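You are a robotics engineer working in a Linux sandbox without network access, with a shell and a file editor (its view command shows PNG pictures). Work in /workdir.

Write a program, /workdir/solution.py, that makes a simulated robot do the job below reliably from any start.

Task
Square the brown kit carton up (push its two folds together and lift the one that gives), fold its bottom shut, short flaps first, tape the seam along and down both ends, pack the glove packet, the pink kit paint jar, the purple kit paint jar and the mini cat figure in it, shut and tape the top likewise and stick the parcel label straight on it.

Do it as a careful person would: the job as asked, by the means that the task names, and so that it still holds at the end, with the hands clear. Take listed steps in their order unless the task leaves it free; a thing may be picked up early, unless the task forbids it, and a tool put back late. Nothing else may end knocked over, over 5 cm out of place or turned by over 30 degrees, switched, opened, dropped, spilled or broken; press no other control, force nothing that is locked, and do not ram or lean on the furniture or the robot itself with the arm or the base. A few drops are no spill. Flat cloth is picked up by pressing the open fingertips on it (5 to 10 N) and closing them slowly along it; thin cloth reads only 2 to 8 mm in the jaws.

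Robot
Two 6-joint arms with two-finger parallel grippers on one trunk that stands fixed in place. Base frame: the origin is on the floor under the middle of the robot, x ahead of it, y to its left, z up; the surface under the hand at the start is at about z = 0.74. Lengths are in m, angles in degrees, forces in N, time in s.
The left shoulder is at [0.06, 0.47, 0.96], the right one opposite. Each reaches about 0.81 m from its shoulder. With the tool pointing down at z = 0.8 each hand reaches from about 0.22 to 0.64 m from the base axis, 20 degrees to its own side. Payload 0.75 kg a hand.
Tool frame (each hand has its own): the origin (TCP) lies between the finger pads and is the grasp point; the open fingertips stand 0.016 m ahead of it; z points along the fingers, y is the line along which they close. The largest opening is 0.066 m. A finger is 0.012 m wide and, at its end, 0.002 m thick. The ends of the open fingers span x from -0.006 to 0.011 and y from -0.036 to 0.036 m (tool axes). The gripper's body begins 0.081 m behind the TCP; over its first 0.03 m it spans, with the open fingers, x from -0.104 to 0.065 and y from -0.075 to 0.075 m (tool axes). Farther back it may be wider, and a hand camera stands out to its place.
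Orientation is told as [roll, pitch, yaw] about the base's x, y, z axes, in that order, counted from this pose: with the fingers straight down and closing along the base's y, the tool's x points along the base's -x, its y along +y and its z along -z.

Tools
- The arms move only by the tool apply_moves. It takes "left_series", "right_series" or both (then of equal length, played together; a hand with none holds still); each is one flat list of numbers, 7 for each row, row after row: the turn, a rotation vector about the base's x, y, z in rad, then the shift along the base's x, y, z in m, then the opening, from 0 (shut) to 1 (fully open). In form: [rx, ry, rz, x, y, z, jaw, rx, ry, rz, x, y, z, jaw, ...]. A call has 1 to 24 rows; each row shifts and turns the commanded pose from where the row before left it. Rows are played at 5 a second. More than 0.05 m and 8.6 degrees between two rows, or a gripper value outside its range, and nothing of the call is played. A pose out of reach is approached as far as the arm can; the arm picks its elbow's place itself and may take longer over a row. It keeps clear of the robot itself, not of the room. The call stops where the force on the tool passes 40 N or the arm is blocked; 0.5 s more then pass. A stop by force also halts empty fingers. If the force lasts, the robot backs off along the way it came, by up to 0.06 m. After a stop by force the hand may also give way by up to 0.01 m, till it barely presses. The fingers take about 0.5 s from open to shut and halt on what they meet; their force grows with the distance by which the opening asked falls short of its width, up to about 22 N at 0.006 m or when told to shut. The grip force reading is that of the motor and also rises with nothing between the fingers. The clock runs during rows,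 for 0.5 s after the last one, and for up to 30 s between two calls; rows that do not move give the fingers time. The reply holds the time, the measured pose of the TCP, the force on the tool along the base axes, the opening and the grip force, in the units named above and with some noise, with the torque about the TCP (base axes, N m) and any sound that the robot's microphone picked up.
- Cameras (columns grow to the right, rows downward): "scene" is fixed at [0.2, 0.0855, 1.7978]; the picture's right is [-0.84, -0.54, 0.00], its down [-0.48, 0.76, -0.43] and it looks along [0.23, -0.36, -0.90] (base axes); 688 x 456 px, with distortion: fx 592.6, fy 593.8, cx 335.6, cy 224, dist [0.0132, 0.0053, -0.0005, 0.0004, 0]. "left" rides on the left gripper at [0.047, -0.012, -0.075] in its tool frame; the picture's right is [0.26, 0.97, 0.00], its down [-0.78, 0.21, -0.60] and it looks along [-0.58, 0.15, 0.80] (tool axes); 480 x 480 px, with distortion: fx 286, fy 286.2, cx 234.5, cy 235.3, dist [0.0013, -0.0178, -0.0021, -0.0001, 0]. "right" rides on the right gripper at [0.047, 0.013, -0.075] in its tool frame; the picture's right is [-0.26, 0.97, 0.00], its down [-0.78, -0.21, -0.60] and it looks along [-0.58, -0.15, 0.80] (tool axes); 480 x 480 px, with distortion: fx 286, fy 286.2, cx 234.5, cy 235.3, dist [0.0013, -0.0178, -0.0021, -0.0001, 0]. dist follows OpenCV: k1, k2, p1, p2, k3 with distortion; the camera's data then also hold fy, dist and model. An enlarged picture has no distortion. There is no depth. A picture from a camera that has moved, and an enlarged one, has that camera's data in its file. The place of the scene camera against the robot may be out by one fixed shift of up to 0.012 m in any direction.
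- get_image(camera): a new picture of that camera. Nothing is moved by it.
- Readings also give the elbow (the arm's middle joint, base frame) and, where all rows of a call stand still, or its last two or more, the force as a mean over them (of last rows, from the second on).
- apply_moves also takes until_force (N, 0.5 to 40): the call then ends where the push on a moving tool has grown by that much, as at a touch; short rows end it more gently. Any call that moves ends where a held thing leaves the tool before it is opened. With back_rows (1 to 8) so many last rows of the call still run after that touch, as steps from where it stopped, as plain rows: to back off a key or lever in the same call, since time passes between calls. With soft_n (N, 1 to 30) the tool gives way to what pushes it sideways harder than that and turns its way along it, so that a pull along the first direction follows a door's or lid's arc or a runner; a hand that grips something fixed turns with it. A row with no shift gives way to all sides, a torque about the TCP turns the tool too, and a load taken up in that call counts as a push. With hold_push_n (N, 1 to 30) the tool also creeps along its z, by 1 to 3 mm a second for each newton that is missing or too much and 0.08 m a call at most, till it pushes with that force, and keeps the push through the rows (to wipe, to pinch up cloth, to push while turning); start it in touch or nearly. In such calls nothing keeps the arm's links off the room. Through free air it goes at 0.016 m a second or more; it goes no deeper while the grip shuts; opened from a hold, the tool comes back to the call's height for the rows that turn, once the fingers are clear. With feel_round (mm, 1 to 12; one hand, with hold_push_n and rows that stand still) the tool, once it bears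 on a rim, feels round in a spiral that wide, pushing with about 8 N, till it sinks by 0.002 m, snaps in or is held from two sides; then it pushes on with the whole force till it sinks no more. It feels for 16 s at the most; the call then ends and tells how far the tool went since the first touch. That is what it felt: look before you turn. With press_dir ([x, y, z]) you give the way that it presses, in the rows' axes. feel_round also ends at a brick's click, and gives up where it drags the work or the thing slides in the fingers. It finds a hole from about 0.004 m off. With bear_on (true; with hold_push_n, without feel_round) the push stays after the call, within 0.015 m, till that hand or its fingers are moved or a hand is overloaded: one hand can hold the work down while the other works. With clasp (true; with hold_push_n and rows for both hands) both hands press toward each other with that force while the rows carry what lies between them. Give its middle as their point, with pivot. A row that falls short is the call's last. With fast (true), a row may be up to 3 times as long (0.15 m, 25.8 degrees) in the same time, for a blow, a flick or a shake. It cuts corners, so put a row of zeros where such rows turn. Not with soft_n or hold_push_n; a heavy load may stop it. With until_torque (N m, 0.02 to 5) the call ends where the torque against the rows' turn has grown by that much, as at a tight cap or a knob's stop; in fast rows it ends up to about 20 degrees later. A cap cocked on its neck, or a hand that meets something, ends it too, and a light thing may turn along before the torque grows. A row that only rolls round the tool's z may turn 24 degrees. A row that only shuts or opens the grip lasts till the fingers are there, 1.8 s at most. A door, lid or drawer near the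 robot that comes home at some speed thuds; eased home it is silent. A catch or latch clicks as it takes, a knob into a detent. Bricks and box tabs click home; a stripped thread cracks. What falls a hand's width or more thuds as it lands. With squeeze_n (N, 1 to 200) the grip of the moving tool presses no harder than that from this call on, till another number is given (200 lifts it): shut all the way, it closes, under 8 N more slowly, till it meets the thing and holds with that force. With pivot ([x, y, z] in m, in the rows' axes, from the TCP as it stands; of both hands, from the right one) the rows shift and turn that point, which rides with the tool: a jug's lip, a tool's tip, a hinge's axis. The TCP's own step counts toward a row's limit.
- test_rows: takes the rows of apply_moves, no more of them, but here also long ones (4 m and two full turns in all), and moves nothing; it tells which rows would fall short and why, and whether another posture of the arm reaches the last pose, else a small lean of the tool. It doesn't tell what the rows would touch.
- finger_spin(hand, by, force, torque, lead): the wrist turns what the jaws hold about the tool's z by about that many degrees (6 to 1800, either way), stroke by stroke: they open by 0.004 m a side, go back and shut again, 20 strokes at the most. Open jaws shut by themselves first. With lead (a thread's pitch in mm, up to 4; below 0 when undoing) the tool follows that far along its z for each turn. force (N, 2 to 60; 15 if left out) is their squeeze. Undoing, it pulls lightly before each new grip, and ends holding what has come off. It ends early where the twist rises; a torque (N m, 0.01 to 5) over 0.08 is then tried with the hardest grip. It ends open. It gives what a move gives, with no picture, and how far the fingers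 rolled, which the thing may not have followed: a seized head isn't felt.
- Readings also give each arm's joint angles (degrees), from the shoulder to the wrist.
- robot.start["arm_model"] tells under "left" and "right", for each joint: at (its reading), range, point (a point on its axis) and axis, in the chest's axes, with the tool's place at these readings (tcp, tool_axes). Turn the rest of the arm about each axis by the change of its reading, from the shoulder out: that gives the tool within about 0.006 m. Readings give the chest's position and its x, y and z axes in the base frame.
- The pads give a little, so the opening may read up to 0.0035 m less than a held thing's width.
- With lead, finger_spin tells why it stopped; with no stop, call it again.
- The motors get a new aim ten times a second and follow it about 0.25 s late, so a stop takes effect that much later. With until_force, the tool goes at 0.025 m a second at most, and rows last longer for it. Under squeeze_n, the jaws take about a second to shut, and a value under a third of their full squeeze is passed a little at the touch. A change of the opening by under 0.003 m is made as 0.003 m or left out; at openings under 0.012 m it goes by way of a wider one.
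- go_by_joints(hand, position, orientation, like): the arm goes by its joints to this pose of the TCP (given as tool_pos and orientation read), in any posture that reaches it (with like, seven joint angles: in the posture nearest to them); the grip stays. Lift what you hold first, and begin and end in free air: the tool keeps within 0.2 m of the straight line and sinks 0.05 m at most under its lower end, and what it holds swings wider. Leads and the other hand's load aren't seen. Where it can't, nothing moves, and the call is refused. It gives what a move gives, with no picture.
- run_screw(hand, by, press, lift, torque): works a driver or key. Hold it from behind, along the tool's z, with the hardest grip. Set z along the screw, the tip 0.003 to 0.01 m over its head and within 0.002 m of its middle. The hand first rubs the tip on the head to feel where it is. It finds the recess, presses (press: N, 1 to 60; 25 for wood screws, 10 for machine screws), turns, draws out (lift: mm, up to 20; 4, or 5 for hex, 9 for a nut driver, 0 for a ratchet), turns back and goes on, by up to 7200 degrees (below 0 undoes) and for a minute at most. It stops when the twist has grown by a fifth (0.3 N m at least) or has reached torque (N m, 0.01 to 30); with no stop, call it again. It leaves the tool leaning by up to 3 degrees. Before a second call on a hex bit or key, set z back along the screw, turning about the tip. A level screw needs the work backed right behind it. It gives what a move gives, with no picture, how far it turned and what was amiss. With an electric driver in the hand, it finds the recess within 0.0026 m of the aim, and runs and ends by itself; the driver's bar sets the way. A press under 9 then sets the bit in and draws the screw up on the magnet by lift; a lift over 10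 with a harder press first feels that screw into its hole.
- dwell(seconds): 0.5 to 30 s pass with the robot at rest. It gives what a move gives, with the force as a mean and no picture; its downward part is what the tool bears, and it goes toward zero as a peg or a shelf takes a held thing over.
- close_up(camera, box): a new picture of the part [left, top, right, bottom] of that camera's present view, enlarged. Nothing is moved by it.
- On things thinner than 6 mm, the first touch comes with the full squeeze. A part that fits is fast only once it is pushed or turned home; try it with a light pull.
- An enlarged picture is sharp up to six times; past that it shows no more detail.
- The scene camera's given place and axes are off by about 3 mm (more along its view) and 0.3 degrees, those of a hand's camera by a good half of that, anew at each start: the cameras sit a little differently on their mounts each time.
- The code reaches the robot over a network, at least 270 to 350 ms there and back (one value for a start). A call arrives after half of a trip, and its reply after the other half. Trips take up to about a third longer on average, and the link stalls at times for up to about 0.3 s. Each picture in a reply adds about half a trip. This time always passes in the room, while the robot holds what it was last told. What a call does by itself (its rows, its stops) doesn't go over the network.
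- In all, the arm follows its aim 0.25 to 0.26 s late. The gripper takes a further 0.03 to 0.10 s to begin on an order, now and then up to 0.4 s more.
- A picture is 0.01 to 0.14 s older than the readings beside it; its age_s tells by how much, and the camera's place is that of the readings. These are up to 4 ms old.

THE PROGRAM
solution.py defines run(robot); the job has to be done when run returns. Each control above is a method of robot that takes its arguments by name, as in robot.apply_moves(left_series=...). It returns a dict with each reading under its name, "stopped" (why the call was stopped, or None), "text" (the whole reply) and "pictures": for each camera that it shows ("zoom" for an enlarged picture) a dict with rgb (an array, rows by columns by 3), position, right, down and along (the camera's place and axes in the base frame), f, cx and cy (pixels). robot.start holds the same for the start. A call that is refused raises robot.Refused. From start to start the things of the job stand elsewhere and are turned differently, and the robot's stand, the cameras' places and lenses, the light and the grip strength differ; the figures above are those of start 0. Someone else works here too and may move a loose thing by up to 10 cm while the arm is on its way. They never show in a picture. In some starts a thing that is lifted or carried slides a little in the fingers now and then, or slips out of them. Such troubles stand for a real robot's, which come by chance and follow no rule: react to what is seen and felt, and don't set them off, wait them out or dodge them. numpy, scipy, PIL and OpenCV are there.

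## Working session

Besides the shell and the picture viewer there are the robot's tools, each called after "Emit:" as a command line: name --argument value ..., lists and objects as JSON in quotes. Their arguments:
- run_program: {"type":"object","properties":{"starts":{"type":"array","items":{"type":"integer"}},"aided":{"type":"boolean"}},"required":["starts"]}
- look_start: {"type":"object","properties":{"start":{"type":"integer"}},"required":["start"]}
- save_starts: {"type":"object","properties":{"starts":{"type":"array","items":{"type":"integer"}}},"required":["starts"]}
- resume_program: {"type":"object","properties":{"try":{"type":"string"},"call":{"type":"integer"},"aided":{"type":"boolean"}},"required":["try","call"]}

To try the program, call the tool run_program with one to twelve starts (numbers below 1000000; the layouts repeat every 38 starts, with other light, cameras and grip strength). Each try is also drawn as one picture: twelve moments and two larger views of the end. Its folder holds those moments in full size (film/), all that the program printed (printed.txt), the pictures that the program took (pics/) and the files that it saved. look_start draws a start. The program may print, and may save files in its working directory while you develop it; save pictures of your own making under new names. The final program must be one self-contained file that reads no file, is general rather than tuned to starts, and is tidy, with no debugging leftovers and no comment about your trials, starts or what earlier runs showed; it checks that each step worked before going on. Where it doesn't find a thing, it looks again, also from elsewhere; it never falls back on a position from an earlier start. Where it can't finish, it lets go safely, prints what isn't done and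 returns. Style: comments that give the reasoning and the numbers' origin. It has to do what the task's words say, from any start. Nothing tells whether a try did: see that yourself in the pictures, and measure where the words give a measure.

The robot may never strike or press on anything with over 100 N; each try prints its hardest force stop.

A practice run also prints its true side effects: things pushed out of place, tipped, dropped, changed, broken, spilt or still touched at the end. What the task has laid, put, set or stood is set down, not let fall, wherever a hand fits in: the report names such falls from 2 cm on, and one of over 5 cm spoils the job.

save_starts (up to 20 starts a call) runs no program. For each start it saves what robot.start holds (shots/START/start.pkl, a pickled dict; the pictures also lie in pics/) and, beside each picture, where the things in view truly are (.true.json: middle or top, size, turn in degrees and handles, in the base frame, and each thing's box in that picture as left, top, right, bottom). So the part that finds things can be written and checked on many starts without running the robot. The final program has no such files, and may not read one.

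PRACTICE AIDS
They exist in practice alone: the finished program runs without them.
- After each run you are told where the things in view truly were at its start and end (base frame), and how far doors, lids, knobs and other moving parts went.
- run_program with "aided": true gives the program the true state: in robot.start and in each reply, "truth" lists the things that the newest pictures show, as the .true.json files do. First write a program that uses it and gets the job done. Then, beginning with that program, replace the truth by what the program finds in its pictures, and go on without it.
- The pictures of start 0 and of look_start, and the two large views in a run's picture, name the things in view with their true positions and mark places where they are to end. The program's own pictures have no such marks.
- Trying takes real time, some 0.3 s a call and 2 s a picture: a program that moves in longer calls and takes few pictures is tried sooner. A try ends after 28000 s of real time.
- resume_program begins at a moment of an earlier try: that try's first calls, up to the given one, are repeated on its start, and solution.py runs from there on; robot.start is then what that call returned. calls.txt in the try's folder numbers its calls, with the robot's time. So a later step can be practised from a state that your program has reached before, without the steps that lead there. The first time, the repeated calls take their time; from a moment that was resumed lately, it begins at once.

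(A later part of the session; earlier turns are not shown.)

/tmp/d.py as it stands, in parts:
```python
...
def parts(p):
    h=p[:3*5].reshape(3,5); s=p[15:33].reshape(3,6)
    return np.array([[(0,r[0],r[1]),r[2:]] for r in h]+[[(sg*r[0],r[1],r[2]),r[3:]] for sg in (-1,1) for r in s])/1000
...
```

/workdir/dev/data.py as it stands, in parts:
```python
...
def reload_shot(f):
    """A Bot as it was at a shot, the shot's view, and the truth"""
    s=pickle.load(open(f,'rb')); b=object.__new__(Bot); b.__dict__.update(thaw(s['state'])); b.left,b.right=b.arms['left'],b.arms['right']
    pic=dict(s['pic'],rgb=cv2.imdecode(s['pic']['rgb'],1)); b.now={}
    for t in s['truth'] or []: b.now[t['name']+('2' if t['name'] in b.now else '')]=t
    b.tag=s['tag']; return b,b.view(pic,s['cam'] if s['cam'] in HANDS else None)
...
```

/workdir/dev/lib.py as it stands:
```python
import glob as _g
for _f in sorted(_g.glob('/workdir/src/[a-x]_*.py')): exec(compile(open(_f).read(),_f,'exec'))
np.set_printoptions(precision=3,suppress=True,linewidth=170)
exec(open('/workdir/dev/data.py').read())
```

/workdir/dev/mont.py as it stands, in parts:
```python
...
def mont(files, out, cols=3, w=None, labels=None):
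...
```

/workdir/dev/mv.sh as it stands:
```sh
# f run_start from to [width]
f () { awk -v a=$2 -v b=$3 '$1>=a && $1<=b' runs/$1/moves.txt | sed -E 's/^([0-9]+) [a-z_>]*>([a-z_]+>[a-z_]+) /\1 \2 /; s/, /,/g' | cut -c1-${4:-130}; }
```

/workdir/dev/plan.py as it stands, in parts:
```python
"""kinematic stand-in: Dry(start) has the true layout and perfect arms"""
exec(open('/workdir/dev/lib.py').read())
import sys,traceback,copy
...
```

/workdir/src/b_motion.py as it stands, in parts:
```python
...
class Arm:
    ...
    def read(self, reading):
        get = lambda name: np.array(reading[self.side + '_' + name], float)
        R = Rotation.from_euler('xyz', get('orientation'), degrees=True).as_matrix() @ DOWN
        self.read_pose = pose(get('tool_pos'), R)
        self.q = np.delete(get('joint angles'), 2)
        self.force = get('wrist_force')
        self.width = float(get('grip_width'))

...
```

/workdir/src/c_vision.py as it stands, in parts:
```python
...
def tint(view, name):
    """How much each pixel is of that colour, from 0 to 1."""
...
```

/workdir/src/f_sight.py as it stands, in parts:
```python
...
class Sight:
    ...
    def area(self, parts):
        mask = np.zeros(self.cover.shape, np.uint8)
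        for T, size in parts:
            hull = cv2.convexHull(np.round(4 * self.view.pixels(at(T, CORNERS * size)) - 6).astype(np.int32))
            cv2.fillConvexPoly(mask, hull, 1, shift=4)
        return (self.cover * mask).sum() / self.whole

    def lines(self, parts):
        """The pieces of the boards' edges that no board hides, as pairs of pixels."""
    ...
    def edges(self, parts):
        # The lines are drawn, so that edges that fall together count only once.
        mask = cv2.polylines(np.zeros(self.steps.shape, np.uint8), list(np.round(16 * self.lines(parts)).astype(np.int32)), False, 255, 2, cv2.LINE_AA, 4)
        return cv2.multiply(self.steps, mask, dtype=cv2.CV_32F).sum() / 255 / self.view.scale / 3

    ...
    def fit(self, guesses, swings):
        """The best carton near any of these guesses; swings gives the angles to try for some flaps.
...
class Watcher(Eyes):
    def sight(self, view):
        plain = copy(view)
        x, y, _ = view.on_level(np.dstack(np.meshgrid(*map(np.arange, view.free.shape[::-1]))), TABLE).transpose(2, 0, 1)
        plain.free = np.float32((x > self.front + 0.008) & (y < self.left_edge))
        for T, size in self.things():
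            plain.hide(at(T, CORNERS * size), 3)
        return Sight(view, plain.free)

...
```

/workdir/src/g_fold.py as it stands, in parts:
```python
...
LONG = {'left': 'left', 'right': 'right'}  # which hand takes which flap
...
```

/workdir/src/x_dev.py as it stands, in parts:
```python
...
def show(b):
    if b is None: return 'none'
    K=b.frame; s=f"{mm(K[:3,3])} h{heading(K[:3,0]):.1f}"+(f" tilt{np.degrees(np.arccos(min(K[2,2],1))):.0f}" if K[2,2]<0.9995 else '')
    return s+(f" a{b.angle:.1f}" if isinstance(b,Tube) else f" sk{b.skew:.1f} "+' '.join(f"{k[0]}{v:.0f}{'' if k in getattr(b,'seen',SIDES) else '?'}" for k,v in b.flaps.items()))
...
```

View /workdir/runs/118_start14/film.png

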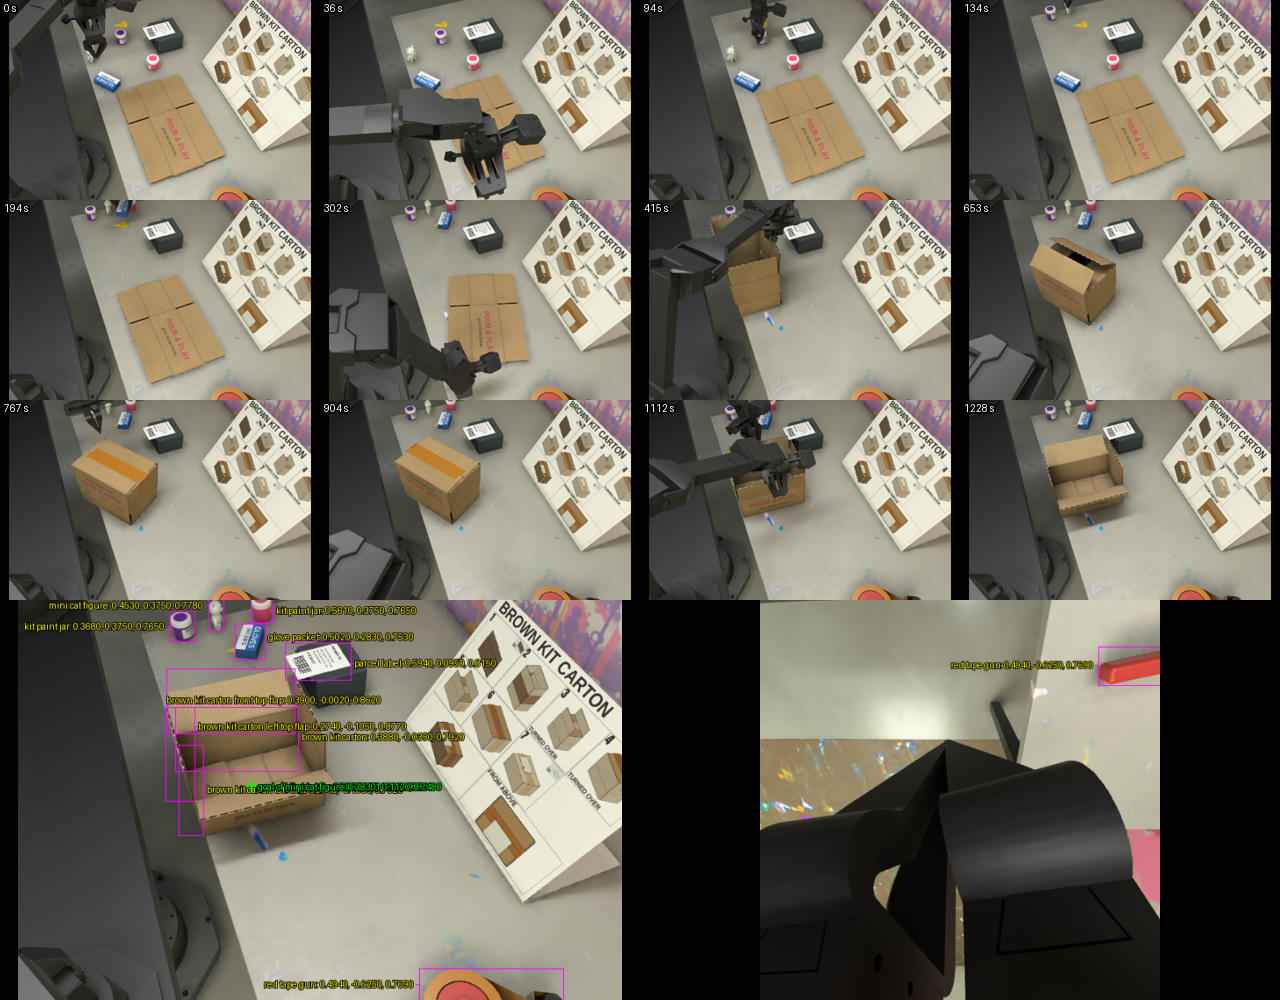

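```bash
cd /workdir && cat src/f_sight.py src/d_carton.py; cat dev/data.py | head -60; ls runs/118_start14/shot_06*; . dev/mv.sh; f 118_start14 596 620
```

```text
# ---------------------------------------------------------------- seeing the carton
# The carton's model is fitted to the scene camera's picture: coarsely by the brown area that
# it covers, and finely by the steps in colour along those of its edges that are in sight.

CORNERS = np.array(list(product((-0.5, 0.5), repeat=3)))
# Points along the twelve edges of a box, in shares of its size.
RIMS = np.array([[np.roll((share, *ends), axis) for share in np.linspace(-0.5, 0.5, 13)]
                 for axis in range(3) for ends in product((-0.5, 0.5), repeat=2)])


def varied(box, p):
    """The carton slid by p[:3], and with p[3:] added to its angles."""
    if isinstance(box, Tube):  # the upper wall, which shows best, stays where it is
        angle = float(np.clip(box.angle + p[3], 2, 135))
        return Tube(slid(box.frame, p) @ pose(X * WIDTH * (cos(box.angle) - cos(angle))), angle)
    other = Box(slid(box.frame, p), box.skew + p[3])
    for name, more in zip(SIDES, p[4:]):
        # An upright short flap may be seen edge on, and must not be fitted to other edges.
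        limits = (-90, 90) if name in LONG else (-12, 12) if abs(box.flaps[name]) < 15 else (-90, 110)
        other.flaps[name] = float(np.clip(box.flaps[name] + more, *limits))
    return other


class Sight:
    """A picture made ready for that. plain marks where nothing but the carton can be brown."""

    def __init__(self, view, plain):
        self.view = view
        brown = tint(view, 'brown')
        # Glare on the tape, the print and what is packed leave holes in the brown; deep shade tells nothing.
        whole = ndimage.binary_fill_holes(ndimage.binary_closing(brown * plain > 0.4, iterations=4))
        cover = (brown - 0.5) * view.free
        cover *= np.where(cover > 0, 0.25 + 0.75 * plain, (1 - 0.8 * whole) * np.clip((view.light + 1.4) / 0.7, 0, 1))
        self.cover = cv2.resize(cover, None, fx=0.25, fy=0.25, interpolation=cv2.INTER_AREA)
        self.whole = self.cover[self.cover > 0.2].sum() + 100
        slopes = np.gradient(cv2.GaussianBlur(view.colours * vec(1, 1.5, 1.5), (0, 0), 0.7), axis=(0, 1))
        step = np.square(slopes).sum((0, -1)) * np.exp(np.minimum(view.light, 0))  # the dark is grainier
        self.steps = np.float32((step / (step + 0.04 ** 2) - 0.25) * cv2.erode(view.free, np.ones((7, 7))))

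    def area(self, parts):
        mask = np.zeros(self.cover.shape, np.uint8)
        for T, size in parts:
            hull = cv2.convexHull(np.round(4 * self.view.pixels(at(T, CORNERS * size)) - 6).astype(np.int32))
            cv2.fillConvexPoly(mask, hull, 1, shift=4)
        return (self.cover * mask).sum() / self.whole

    def lines(self, parts):
        """The pieces of the boards' edges that no board hides, as pairs of pixels."""
        points = np.vstack([at(T, RIMS[np.repeat(size, 4) > 0.01] * size) for T, size in parts])
        seen = np.ones(points.shape[:2], bool)
        for T, size in parts:
            start, way = (points - T[:3, 3]) @ T[:3, :3], (self.view.T[:3, 3] - points) @ T[:3, :3] + 1e-9
            half = (np.asarray(size) / 2 - 0.0003) * np.sign(way)
            seen &= np.maximum(((-half - start) / way).max(-1), 0) > ((half - start) / way).min(-1)
        change = np.diff(np.pad(seen, ((0, 0), (1, 1))).astype(int))
        pixels = self.view.pixels(points)
        return np.stack([pixels[change[:, :-1] > 0], pixels[change[:, 1:] < 0]], 1)

    def edges(self, parts):
        # The lines are drawn, so that edges that fall together count only once.
        mask = cv2.polylines(np.zeros(self.steps.shape, np.uint8), list(np.round(16 * self.lines(parts)).astype(np.int32)), False, 255, 2, cv2.LINE_AA, 4)
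        return cv2.multiply(self.steps, mask, dtype=cv2.CV_32F).sum() / 255 / self.view.scale / 3

    def score(self, box):
        parts = box.parts()
        return 2 * self.area(parts) + self.edges(parts)

    def believes(self, box):
        """True fits show at least 0.6 for the edges, or 1 when the carton stands."""
        return self.area(box.parts()) > 0.2 and self.edges(box.parts()) > (0.45 if isinstance(box, Tube) else 0.7)

    def fit(self, guesses, swings):
        """The best carton near any of these guesses; swings gives the angles to try for some flaps.
        A short flap that is folded hardly shows against the inside, and is left as it is."""
        free = [1] * 4 + [name in swings or abs(angle) < 15 or name in LONG and angle < 85 for name, angle in getattr(guesses[0], 'flaps', {}).items()]
        steps, spread = vec(0.003, 0.003, 1.5, 2, 4, 4, 4, 4)[:len(free)][np.flatnonzero(free)], np.eye(len(free))[np.flatnonzero(free)]
        best = lambda boxes: max(boxes, key=self.score)
        slide = lambda box, p: varied(box, np.r_[p, np.zeros(len(free) - 3)])
        guesses = guesses + [slide(box, climb(lambda p: self.area(slide(box, p).parts()), (0.024, 0.024, 8), 4)) for box in guesses]
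        guesses = [best(slide(box, (x, y, 0)) for x, y in product(np.arange(-0.018, 0.019, 0.006), repeat=2)) for box in guesses]
        box = best([slide(box, climb(lambda p: self.score(slide(box, p)), (0.004, 0.004, 3), 2)) for box in guesses])
        for scale in (1, 0.4):
            if isinstance(box, Tube):
                box = best(varied(box, (0, 0, 0, more)) for more in range(-30, 31, 2))
            elif max(box.flaps[name] for name in LONG) < 30:  # a short flap that was missed still stands
                for name in SHORT.values():
                    missed = varied(box, [0] * 4 + [(other == name) * -box.flaps[name] for other in SIDES])
                    box = missed if self.score(missed) > self.score(box) + 0.15 else box
            for name, angles in swings.items():
                box = best(varied(box, [0] * 4 + [(other == name) * (angle - box.flaps[name]) for other in SIDES]) for angle in angles)
            box = varied(box, climb(lambda p: self.score(varied(box, p @ spread)), steps * scale, 3) @ spread)
        return box


class Watcher(Eyes):
    def sight(self, view):
        plain = copy(view)
        x, y, _ = view.on_level(np.dstack(np.meshgrid(*map(np.arange, view.free.shape[::-1]))), TABLE).transpose(2, 0, 1)
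        plain.free = np.float32((x > self.front + 0.008) & (y < self.left_edge))
        for T, size in self.things():
            plain.hide(at(T, CORNERS * size), 3)
        return Sight(view, plain.free)

    def find_box(self, **swings):
        """Finds the carton near its supposed place; it looks wider if that fails, and again if it
        has moved far. swings gives the angles at which the flaps that were just folded may stand."""
        self.go_home(*HANDS)
        wider, tube = 0, isinstance(self.box, Tube)
        for _ in range(5):
            middle = at(self.box.frame, (0.15, 0, 0.03) if tube else 0 * X)
            view = self.look_down(middle, (0.27 if tube else 0.22) + 0.1 * wider)
            sight, guesses = self.sight(view), [self.box]
            if tube:
                yaws = heading(self.box.frame[:3, 0]) + np.arange(-75, 76, 5)
                flat = search([view], FLAT, TABLE, yaws, np.linalg.norm(grid(TABLE) - self.box.frame[:3, 3], axis=-1) < 0.35)
                guesses = [Tube(self.box.frame, angle) for angle in (88, 45, 2)] + [Tube(flat)]
            if wider:
                guesses += [varied(guesses[0], (0, 0, turn, 0, 0, 0, 0, 0)) for turn in (-50, -25, 25, 50)]
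            box = sight.fit(guesses, swings)
            if not sight.believes(box):
                wider += 1
                continue
            old, self.box, self.overview = self.box, box, view
            if not wider and norm((box.frame - old.frame)[:3, 3]) < 0.06:
                return
            wider = 0
        raise Trouble('the carton is not to be seen as it should stand')
# ---------------------------------------------------------------- the carton
# Sizes between the creases, which lie on the inner faces of the board.

LENGTH, WIDTH, HEIGHT, FLAP, BOARD = 0.22, 0.15, 0.102, 0.076, 0.0035
SIDES = {'near': (X, LENGTH, WIDTH), 'far': (-X, LENGTH, WIDTH), 'left': (-Y, WIDTH, LENGTH), 'right': (Y, WIDTH, LENGTH)}

# The rim's height when the carton stands on its unfolded top flaps, and on its shut bottom.
UPSIDE_DOWN, UPRIGHT = TABLE + 0.177, TABLE + HEIGHT + BOARD

# The flat carton's frame lies on the table in the middle of the fold that gives way last, with x
# toward the other fold and y toward the top flaps. Its outline was fitted to close-ups.
FLAT_LENGTH, FLAT_HALF, FLAT_TOP = LENGTH + WIDTH, 0.1265, 0.0122
FLAT = [('brown', 0.5, rectangle(0.02, FLAT_LENGTH - 0.02, -0.105, 0.105, 0.01, 0.02)),
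        ('brown', 0.5, border(0.002, FLAT_LENGTH - 0.002, -0.125, 0.125, 0.01, -0.012, 0.006)),
        ('brown', -0.6, border(0.002, FLAT_LENGTH - 0.002, -0.125, 0.125, 0.01, 0.012, 0.006))]


def flat_edges():
    """The edges of the four uppermost flaps; those on the short wall slope up to the slot."""
    edges = []
    for sign in (-1, 1):
        for x0, x1, half, z0, z1 in ((0.0033, WIDTH - 0.0033, 0.123, 0.007, FLAT_TOP),
                                     (WIDTH + 0.0033, FLAT_LENGTH - 0.0033, FLAT_HALF, FLAT_TOP, FLAT_TOP)):
            corners = [vec(x, sign * y, z) for x, y, z in ((x1, 0.057, z1), (x1, half, z1), (x0, half, z0), (x0, 0.057, z0))]
            corners = corners[::sign]
            edges += zip(corners, corners[1:])
    return edge_points(edges)


class Tube:
    """The carton as it lies in the flat one's frame, with its short walls raised by an angle."""

    names = 'under', 'upper', 'lifted', 'following'

    def __init__(self, frame, angle=2.0):
        self.frame, self.angle = frame, angle

    def on_wall(self, angle, radius, along):
        """A point on the outside of the short wall that is lifted."""
        return at(self.frame, vec(LENGTH, along, BOARD) + rot(Y, -angle) @ vec(radius, 0, -BOARD))

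    def as_box(self):
        """The same carton with its bottom flaps, which point toward -y, taken as the upper ones."""
        middle = vec(LENGTH / 2, FLAP - FLAT_HALF, BOARD) + rot(Y, -self.angle)[:, 0] * WIDTH / 2
        return Box(self.frame @ pose(middle, np.column_stack([-X, -Z, -Y])), 90 - self.angle)

    def parts(self, without=()):
        """The walls, each with its flaps, as boxes."""
        raised, foot = rot(Y, -self.angle), BOARD * Z
        walls = ((foot, np.eye(3), LENGTH, -1), (foot + WIDTH * raised[:, 0], np.eye(3), LENGTH, 1),
                 (foot + LENGTH * X, raised, WIDTH, -1), (foot, raised, WIDTH, 1))
        return [(self.frame @ pose(start + R @ vec(span / 2, 0, out * BOARD / 2), R), (span, 2 * FLAT_HALF, BOARD))
                for name, (start, R, span, out) in zip(self.names, walls) if name not in without]


class Box:
    """The carton as it stands. Its frame lies in the middle between the creases of the long
    upper flaps; x runs along the seam, from the far end to the near one, and z is up."""

    def __init__(self, frame, skew=0.0):
        self.frame, self.skew = frame, skew  # skew: by how much the short walls are turned off square
        self.flaps = dict.fromkeys(SIDES, 0.0)  # 0 is upright, 90 is shut

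    def hinge(self, name, angle):
        """A flap's frame: x along its crease, y out of its outer face, z to its free edge."""
        out, span, _ = SIDES[name]
        slanted = rot(Z, -self.skew) @ out
        # The short flaps are creased one board lower, so that the long ones lie on them.
        middle, out = (out * span / 2 - Z * BOARD, slanted) if span == LENGTH else (slanted * span / 2, out)
        along = np.cross(out, Z)
        return self.frame @ pose(middle, rot(along, angle) @ np.column_stack([along, out, Z]))

    def on_flap(self, name, angle, radius, along=0.0, off=0.0):
        return at(self.hinge(name, angle), (along, BOARD + off, radius))

    def parts(self, without=()):
        """The walls and flaps as boxes, for the check of room."""
        boxes = []
        for name, (_, _, breadth) in SIDES.items():
            crease = self.hinge(name, 0)
            height = (crease[2, 3] if self.frame[2, 2] > 0.9 else UPSIDE_DOWN) - TABLE
            boxes.append((crease @ pose((0, BOARD / 2, -height / 2)), (breadth, BOARD, height)))
            if name not in without:
                middle = pose((0, BOARD / 2, FLAP / 2))
                boxes.append((self.hinge(name, self.flaps[name]) @ middle, (breadth - 2 * BOARD, BOARD, FLAP)))
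        return boxes


import glob,json,os,time
def shots(run): return [pickle.load(open(f,'rb')) for f in sorted(glob.glob(f'/workdir/runs/{run}/shot_*.pkl'))]
def mont(ims,cols,w,out='/workdir/v/a.png'):
    ims=[cv2.resize(np.clip(i,0,255).astype(np.uint8),(w,int(i.shape[0]*w/i.shape[1])),interpolation=cv2.INTER_AREA) for i in ims]
    ims=[np.dstack([i]*3) if i.ndim==2 else i for i in ims]
    rows=[ims[k:k+cols] for k in range(0,len(ims),cols)]; o=[]
    for r in rows:
        R_=np.zeros((max(i.shape[0] for i in r),cols*w,3),np.uint8)
        for k,i in enumerate(r): R_[:i.shape[0],k*w:(k+1)*w]=i
        o.append(R_)
    cv2.imwrite(out,np.vstack(o)[...,::-1])
def load(run):
    """Eyes with the views of a survey run, the truth, the shots"""
    start=int(run.split('start')[1]); st=pickle.load(open(f'/workdir/shots/{start}/start.pkl','rb')) if start<38 else None
    class R: pass
    R.start=st; b=Eyes(R); S=shots(run); T={}
    for s in S:
        for t in s['truth'] or []: T[t['name']+(str(t['centre']) if 'jar' in t['name'] else '')]=t
    def view(s):
        for h in HANDS: b.arms[h].q=s['q'][h]; b.arms[h].width=s['w'][h]
        v=b.view(s['pic'],s['cam'] if s['cam'] in HANDS else None); v.tag=s['tag']; return v
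    return b,view,S,T
RUNS=[os.path.basename(d) for d in sorted(glob.glob('/workdir/runs/079_*'),key=lambda d:int(d.split('start')[1]))]
def calibrated(run):
    b,view,S,T=load(run); c=pickle.load(open(f'/workdir/runs/{run}/cal.pkl','rb'))
    for h in HANDS: b.arms[h].__dict__.update(c['arms'][h])
    b.__dict__.update(c['own']); F={}
    for k,t in T.items():
        if 'centre' in t and 'yaw' in t: F[k]=c['gauge']@pose(t['centre'],rot(Z,t['yaw']))
    return b,[view(s) for s in S],F
def rect(v,K,z,half,n=160,im=None):
    a=np.linspace(-half,half,n); x,y=np.meshgrid(a,-a); P_=at(K,np.stack([x,y,0*x+z],-1)); c,w=v.look_up(v.rgb if im is None else im,P_)
    return c*(0.4+0.6*(w[...,None] if c.ndim==3 else w)),w.mean()
def reload_shot(f):
    """A Bot as it was at a shot, the shot's view, and the truth"""
    s=pickle.load(open(f,'rb')); b=object.__new__(Bot); b.__dict__.update(thaw(s['state'])); b.left,b.right=b.arms['left'],b.arms['right']
    pic=dict(s['pic'],rgb=cv2.imdecode(s['pic']['rgb'],1)); b.now={}
    for t in s['truth'] or []: b.now[t['name']+('2' if t['name'] in b.now else '')]=t
    b.tag=s['tag']; return b,b.view(pic,s['cam'] if s['cam'] in HANDS else None)
def dots(v,P_,c=(0,255,0),im=None,r=1):
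    im=np.clip(v.rgb,0,255).astype(np.uint8).copy() if im is None else im
    for p in v.pixels(P_).reshape(-1,2): cv2.circle(im,tuple(int(x) for x in np.clip(np.round(p),-9,9999)),r,c,-1)
    return im
runs/118_start14/shot_0617.pkl
runs/118_start14/shot_0634.pkl
runs/118_start14/shot_0653.pkl
runs/118_start14/shot_0654.pkl
604 bend>trace L[2,1,2]w0.0 R[1,1,1]w0.0 [394,-116,844] h175.3 sk-2.2 n-0 f1 l-1 r1
605 bend>trace L[0,-1,4]w0.0 R[-1,5,2]w0.0 [392,-115,844] h175.6 sk-2.2 n-0 f1 l-12 r-10
606 bend>trace L[-1,-5,4]w0.0 R[-3,9,2]w0.0 [392,-114,844] h176.1 sk-2.2 n-0 f1 l-26 r-25
607 bend>trace L[-3,-7,1]w0.0 R[-4,8,4]w0.0 [392,-114,844] h176.1 sk-2.2 n-0 f1 l-44 r-42
608 bend>trace L[1,-3,9]w0.0 R[-1,4,2]w0.0 [393,-114,844] h176.1 sk-2.2 n-0 f1 l-58 r-64
609 bend>trace L[3,1,6]w0.0 R[1,1,3]w0.0 [393,-114,844] h176.1 sk-2.2 n-0 f1 l-83 r-81
610 bend>trace L[5,3,6]w0.0 R[3,-1,2]w0.0 [393,-113,844] h176.1 sk-2.2 n-0 f1 l-99 r-98
611 bend>trace L[7,5,4]w0.0 R[2,-2,0]w0.0 [392,-114,844] h175.9 sk-2.2 n-0 f1 l-101 r-100
613 splay>unbend L[0,3,0]w0.0 R[-2,0,1]w0.0 [390,-114,844] h175.8 sk-2.2 n-0 f1 l-60 r-59
614 unbend>back_off L[1,0,-1]w0.0 R[-2,2,1]w0.0 [390,-114,844] h175.8 sk-2.2 n-0 f1 l-60 r-59
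```

```bash
cd /workdir && cat src/c_vision.py && cat > /tmp/q3.py <<'E'
exec(open('/workdir/dev/lib.py').read())
b,v=reload_shot('/workdir/runs/118_start14/shot_0617.pkl')
S=b.sight(v); print(show(b.box)); box=S.fit([b.box],dict.fromkeys(LONG, range(-72, 5, 4))); print(show(box), S.area(box.parts()),S.edges(box.parts()))
ims=[]
for r in (box.flaps['right'],-59):
    o=copy(box); o.flaps=dict(box.flaps,right=r); print(r,S.area(o.parts()),S.edges(o.parts()))
    im=np.clip(v.rgb,0,255).astype(np.uint8).copy(); cv2.polylines(im,list(np.round(S.lines(o.parts())).astype(np.int32)),False,(0,255,0),1); ims.append(im)
ims+= [tint(v,'brown')*255, cv2.resize(S.cover,None,fx=4,fy=4)*255+128]
mont(ims,2,600)
E
python3 /tmp/q3.py
```

```text
# ---------------------------------------------------------------- cameras


def nudge(p, about=np.zeros(3)):
    """A small correction: a shift p[:3] in mm and a turn p[3:] in degrees about a point."""
    R = spin(p[3:])
    return pose(p[:3] / 1000 + about - R @ about, R)


def camera_pose(picture):
    axes = np.column_stack([picture[name] for name in ('right', 'down', 'along')])
    return pose(picture['position'], Rotation.from_matrix(axes).as_matrix())


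class View:
    """A picture freed of distortion, with the camera's pose as the robot gave it."""

    def __init__(self, picture):
        f = picture['f']
        self.K = np.array([[f, 0, picture['cx']], [0, picture.get('fy', f), picture['cy']], [0, 0, 1]])
        rgb = np.asarray(picture['rgb'], np.float32)
        if picture.get('dist') is not None:
            rgb = cv2.undistort(rgb, self.K, np.array(picture['dist'], float))
        self.rgb = rgb
        self.given = self.T = camera_pose(picture)
        self.side = self.q = None  # the hand that carries the camera, and its arm's joint angles
        self.free = np.ones(rgb.shape[:2], np.float32)  # 0 where the robot hides the room
        self.colours = self.light = self.scale = None
        self.tints = {}

    def pixels(self, points, T=None):
        local = at(inv(self.T if T is None else T), points)
        return (local[..., :2] / np.maximum(local[..., 2:], 0.005)) * np.diag(self.K)[:2] + self.K[:2, 2]

    def rays(self, pixels):
        xy = (np.asarray(pixels, float) - self.K[:2, 2]) / np.diag(self.K)[:2]
        return np.concatenate([xy, np.ones(xy.shape[:-1] + (1,))], -1) @ self.T[:3, :3].T

    def on_level(self, pixels, z):
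        rays = self.rays(pixels)
        return self.T[:3, 3] + rays * ((z - self.T[2, 3]) / rays[..., 2:])

    def hide(self, points, margin=6):
        """Marks the convex hull of these points as hidden."""
        hull = cv2.convexHull(np.clip(self.pixels(points), -3000, 3000).astype(np.int32))
        cv2.fillConvexPoly(self.free, hull, 0)
        cv2.polylines(self.free, [hull], True, 0, 2 * margin)

    def hide_balls(self, points, radius):
        depths = at(inv(self.T), points)[:, 2]
        for pixel, depth in zip(np.clip(self.pixels(points), -3000, 3000).astype(int).tolist(), depths):
            if depth > radius + 0.01:
                cv2.circle(self.free, pixel, int(self.K[0, 0] * radius / depth) + 1, 0, -1)

    def look_up(self, image, points):
        """The image's values at these points, and how well each is seen, from 0 to 1."""
        pixels = self.pixels(points)
        return sample(image, pixels), sample(self.free, pixels)

    def balance(self):
        """Gives the colours as logarithms, relative to the grey table: brightness, red against
        green and blue against green. That takes out each camera's exposure and colour cast."""
        logs = np.log(cv2.GaussianBlur(self.rgb, (0, 0), 0.7) + 6) @ np.float32([[1 / 3, 1, 0], [1 / 3, -1, -1], [1 / 3, 0, 1]])
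        values, seen = self.look_up(logs, grid(TABLE)[24:-24:2, :-48:2])
        values = values[seen > 0.99] if (seen > 0.99).sum() > 50 else logs.reshape(-1, 3)
        grey = values[(np.abs(values[:, 1] - 0.02) < 0.16) & (np.abs(values[:, 2] + 0.06) < 0.16) & (values[:, 0] > 3.9)]
        self.colours = logs - np.median(grey if len(grey) > 20 else values, 0)
        self.light = self.colours[..., 0].copy()
        self.scale = self.K[0, 0] / max(self.T[2, 3] - TABLE, 0.15) / 1.2  # pixels to a metre, roughly


def grid(z):
    """Points 4 mm apart on a level over the table, as far as the hands reach."""
    x, y = np.meshgrid(np.arange(0.152, 0.82, 0.004), np.arange(-0.84, 0.58, 0.004), indexing='ij')
    return np.stack([x, y, np.full_like(x, z)], -1)


def sample(image, pixels):
    """The image's values at pixels given as a table; 0 beyond its border."""
    pixels = np.asarray(pixels, np.float32)
    return cv2.remap(image, pixels[..., 0], pixels[..., 1], cv2.INTER_LINEAR)


def finger_points(width):
    """The corners of each finger in the tool's frame: a thin triangle, 12 mm wide at its end."""
    return [np.array([[x, sign * (width / 2 + y), z] for z, xs, ys in ((0.016, (-0.006, 0.008), (0, 0.003)),
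                                                                       (-0.06, (-0.024, 0.024), (0, 0.022)))
                      for x in xs for y in ys]) for sign in (-1, 1)]


def edge_points(edges, step=0.008):
    """Points along edges (from, to), each with a second point that gives the edge's direction."""
    rows = []
    for a, b in edges:
        a, b = np.asarray(a, float), np.asarray(b, float)
        count = max(2, int(norm(b - a) / step))
        rows += [(p, p + 0.002 * unit(b - a)) for p in a + np.outer((np.arange(count) + 0.5) / count, b - a)]
    return np.array(rows)


def find_steps(view, image, points, reach, least):
    """Looks across each edge, within reach pixels, for where the image falls most steeply.

    Seen from the camera, an edge runs with its bright side on the left. Gives which points had
    such a step, the pixels where it lies and the edges' normals in the picture."""
    here, ahead = view.pixels(points[:, 0]), view.pixels(points[:, 1])
    along = (ahead - here) / np.maximum(np.linalg.norm(ahead - here, axis=1, keepdims=True), 1e-9)
    normal = np.column_stack([-along[:, 1], along[:, 0]])
    offsets = np.arange(-reach - 2, reach + 2.1, 0.5)
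    line = here[:, None] + offsets[None, :, None] * normal[:, None]
    profile = np.mean([sample(image, line + k * along[:, None]) for k in (-1.5, 0, 1.5)], 0)
    profile = ndimage.gaussian_filter1d(profile, 1.5, axis=1)
    free = ndimage.minimum_filter1d(sample(view.free, line), 9, axis=1)[:, 3:-3] > 0.99
    fall = np.where(free, profile[:, :-6] - profile[:, 6:], 0)
    best = np.argmax(fall[:, 1:-1] * (1 - 0.3 * (offsets[4:-4] / reach) ** 2), axis=1) + 1
    a, b, c = (fall[np.arange(len(best)), best + k] for k in (-1, 0, 1))
    found = (b > least) & (b >= a) & (b >= c) & (a > 0) & (c > 0) & free[:, free.shape[1] // 2]
    offset = offsets[3:-3][best] + 0.25 * (a - c) / np.minimum(a - 2 * b + c, -1e-9)
    return found, here + offset[:, None] * normal, normal


# Hue (the angle of blue against red, both taken against green), its tolerance, and the
# strength from which it counts in full; measured on the things themselves.
HUES = {'brown': (-55, 22, 0.27), 'pink': (28, 14, 0.35), 'purple': (61, 14, 0.35), 'blue': (145, 22, 0.45),
        'red': (-3, 12, 0.6), 'orange': (-56, 18, 0.75)}


def tint(view, name):
    """How much each pixel is of that colour, from 0 to 1."""
    if name not in view.tints:
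        light, red, blue = np.moveaxis(view.colours, -1, 0)
        strength = np.hypot(red, blue)
        if name in ('light', 'white'):
            image = np.clip(0.6 + light if name == 'light' else light / 0.25, 0, 1) * np.clip(2 - strength / 0.2, 0, 1)
        elif name == 'dark':
            image = np.clip((-0.2 - light) / 0.5, 0, 1)
        elif name == 'relief':  # grey with shading, as opposed to the even table
            slope = np.hypot(*np.gradient(cv2.GaussianBlur(light, (0, 0), view.scale / 2000))) * view.scale / 1000
            image = cv2.GaussianBlur(np.clip(slope / 0.03 - 0.3, 0, 1) * (strength < 0.16) * view.free, (0, 0), view.scale / 200)
        else:
            hue, tolerance, full = HUES[name]
            off = wrap(np.degrees(np.arctan2(blue, red)) - hue) / tolerance
            image = np.clip((strength / full - 0.2) / 0.8, 0, 1) * np.exp(-off ** 4) * np.clip((light + 1.6) / 0.5, 0, 1)
        view.tints[name] = image.astype(np.float32)
    return view.tints[name]


# A pattern is a list of level patches: (colour, weight, points in the thing's frame).


def rectangle(x0, x1, y0, y1, z, step=0.003):
    xs, ys = (a + (b - a) * (np.arange(n) + 0.5) / n
              for a, b, n in ((a, b, int((b - a) / step) + 1) for a, b in ((x0, x1), (y0, y1))))
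    return np.array([(x, y, z) for x in xs for y in ys])


def border(x0, x1, y0, y1, z, width, step=0.003):
    """A band round a rectangle, or within its edge if the width is negative."""
    grow, shrink = max(width, 0), max(-width, 0)
    a0, a1, b0, b1 = x0 - grow, x1 + grow, y0 - grow, y1 + grow
    x0, x1, y0, y1 = x0 + shrink, x1 - shrink, y0 + shrink, y1 - shrink
    return np.vstack([rectangle(*part, z, step) for part in
                      ((a0, x0, b0, b1), (x1, a1, b0, b1), (x0, x1, b0, y0), (x0, x1, y1, b1))])


def ring(inner, outer, z, step=0.0015):
    points = rectangle(-outer, outer, -outer, outer, z, step)
    radius = np.hypot(points[:, 0], points[:, 1])
    return points[(radius >= inner) & (radius < outer)]


def likeness(views, pattern, T):
    """How well the pictures show the pattern at T, up to about 1, and what share of it they see."""
    total, least = 0, 1
    for colour, weight, points in pattern:
        looks = np.array([view.look_up(tint(view, colour), at(T, points)[None]) for view in views])[:, :, 0]
        seen = looks[:, 1].sum(0)
        total += weight * (looks[:, 0] * looks[:, 1]).sum() / (seen.sum() + 0.02 * len(points))
        least = min(least, np.minimum(seen, 1).mean())
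    return total, least


def climb(score, steps, rounds=5):
    """The best offsets near 0 for a score, by trying steps that are halved in each round."""
    p, best = np.zeros(len(steps)), score(np.zeros(len(steps)))
    for step in np.outer(0.5 ** np.arange(rounds), steps):
        for _ in range(8):
            before = best
            for change in np.vstack([np.diag(step), -np.diag(step)]):
                trial = score(p + change)
                if trial > best:
                    p, best = p + change, trial
            if best == before:
                break
    return p


def slid(T, p):
    """T moved on the table by p[:2] and turned about its own upright axis by p[2]."""
    return pose(T[:3, 3] + vec(p[0], p[1], 0), rot(Z, p[2]) @ T[:3, :3])


def refine(score, T, turn, rounds=5):
    return slid(T, climb(lambda p: score(slid(T, p)), (0.004, 0.004, turn), rounds))


def plan(views, colour, z):
    """That colour's share at each point of the grid, over all the views that see the point."""
    points = grid(z)
    looks = np.array([view.look_up(tint(view, colour), points) for view in views])
    return ((looks[:, 0] * looks[:, 1]).sum(0) / (looks[:, 1].sum(0) + 0.3)).astype(np.float32)


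def search(views, pattern, height, yaws, allowed):
    """The pose, among the allowed points of the grid, at which the pattern shows best. Paint
    splashes and prints fall apart here, since the views agree only at a patch's true height."""
    plans = [plan(views, colour, height + points[0, 2]) for colour, _, points in pattern]
    best = -np.inf, None
    for yaw in yaws:
        score = 0
        for shares, (_, weight, points) in zip(plans, pattern):
            cells = np.round((points @ rot(Z, yaw).T)[:, :2] / 0.004).astype(int)
            half = np.abs(cells).max()
            kernel = np.zeros((2 * half + 1,) * 2, np.float32)
            np.add.at(kernel, tuple((cells + half).T), weight / len(points))
            score = score + cv2.filter2D(shares, -1, kernel, borderType=cv2.BORDER_CONSTANT)
        score = np.where(allowed, score, -9)
        if score.max() > best[0]:
            best = score.max(), pose(grid(height).reshape(-1, 3)[score.argmax()], rot(Z, yaw))
    return best[1]


def draw_figure(balls, points, sight):
    """A white figure made of ellipsoids (middle, half axes), as seen along lines through these
    points: its brightness against the table under light from above, and where it is."""
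    local, way = (points[..., None, :] - balls[:, 0]) / balls[:, 1], sight / balls[:, 1]
    a, b, c = (way ** 2).sum(1), (local * way).sum(-1), (local ** 2).sum(-1) - 1
    root = b * b - a * c
    near = np.where(root > 0, (np.sqrt(np.abs(root)) - b) / a, -9)
    first = near.argmax(-1)
    hit = points + near.max(-1)[..., None] * sight
    normal = (hit - balls[first, 0]) / balls[first, 1] ** 2
    low, high = (balls[:, 0] - balls[:, 1]).min(0), (balls[:, 0] + balls[:, 1]).max(0)
    ground = points + sight * ((low[2] - points[..., 2:]) / sight[2])
    shadow = np.exp(-((ground[..., :2] / np.maximum((high - low)[:2] / 2, 0.025)) ** 2).sum(-1))
    inside = near.max(-1) > -9
    light = 0.25 * normal[..., 2] / np.linalg.norm(normal, axis=-1) + 0.18 * hit[..., 2] / high[2] - 0.075  # fitted to close-ups
    return np.where(inside, light, -0.6 * shadow).astype(np.float32), inside


def detail(image):
    return cv2.GaussianBlur(image, (0, 0), 0.7) - cv2.GaussianBlur(image, (0, 0), 2.5)


def match_figure(views, balls, middle, yaws, span=0.016):
    """The pose near that middle at which a drawing of the figure correlates best with the views."""
    step, half = 0.00125, 40
    reach = half + int(span / step)
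    x, y = np.mgrid[-reach:reach + 1, -reach:reach + 1] * step
    level = np.stack([x, y, 0 * x], -1)
    core = level[reach - half:reach + half + 1, reach - half:reach + half + 1]
    scores, total = np.zeros((len(yaws), *np.subtract(x.shape, 2 * half))), 0.15
    for view in views:
        sight = view.T[:3, 3] - middle
        light, free = view.look_up(view.light, middle + level)
        if unit(sight)[2] < 0.6 or free[reach - 24:reach + 25, reach - 24:reach + 25].mean() < 0.8:
            continue
        weight = min(view.K[0, 0] / norm(sight) / 1000, 1.5) ** 2
        total += weight
        light = detail(light)
        for k, yaw in enumerate(yaws):
            drawing, inside = draw_figure(balls, core @ rot(Z, yaw), unit(sight) @ rot(Z, yaw))
            drawing = detail(drawing)
            mask = cv2.dilate(inside.astype(np.float32), np.ones((3, 3)), iterations=4)
            add = lambda image, kernel: cv2.matchTemplate(image * free, kernel * mask, cv2.TM_CCORR)
            floor = 0.0003 * mask.sum()  # the pictures' grain
            scores[k] += weight * add(light, drawing) / np.sqrt((add(light ** 2, 1) + floor) * (add(1, drawing ** 2) + floor))
    k, i, j = np.unravel_index(scores.argmax(), scores.shape)
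    return scores.max() / total, pose(middle + level[i + half, j + half], rot(Z, yaws[k]))


[391, -115, 845] h175.9 sk-1.5 n0 f2 l-55 r-55
[388, -113, 845] h176.0 sk-2.1 n-1 f2 l-62 r0 0.9183734 1.4335997105700689
0.0 0.9183734 1.4335997105700689
-59 0.7761188 1.5752410662675462
```

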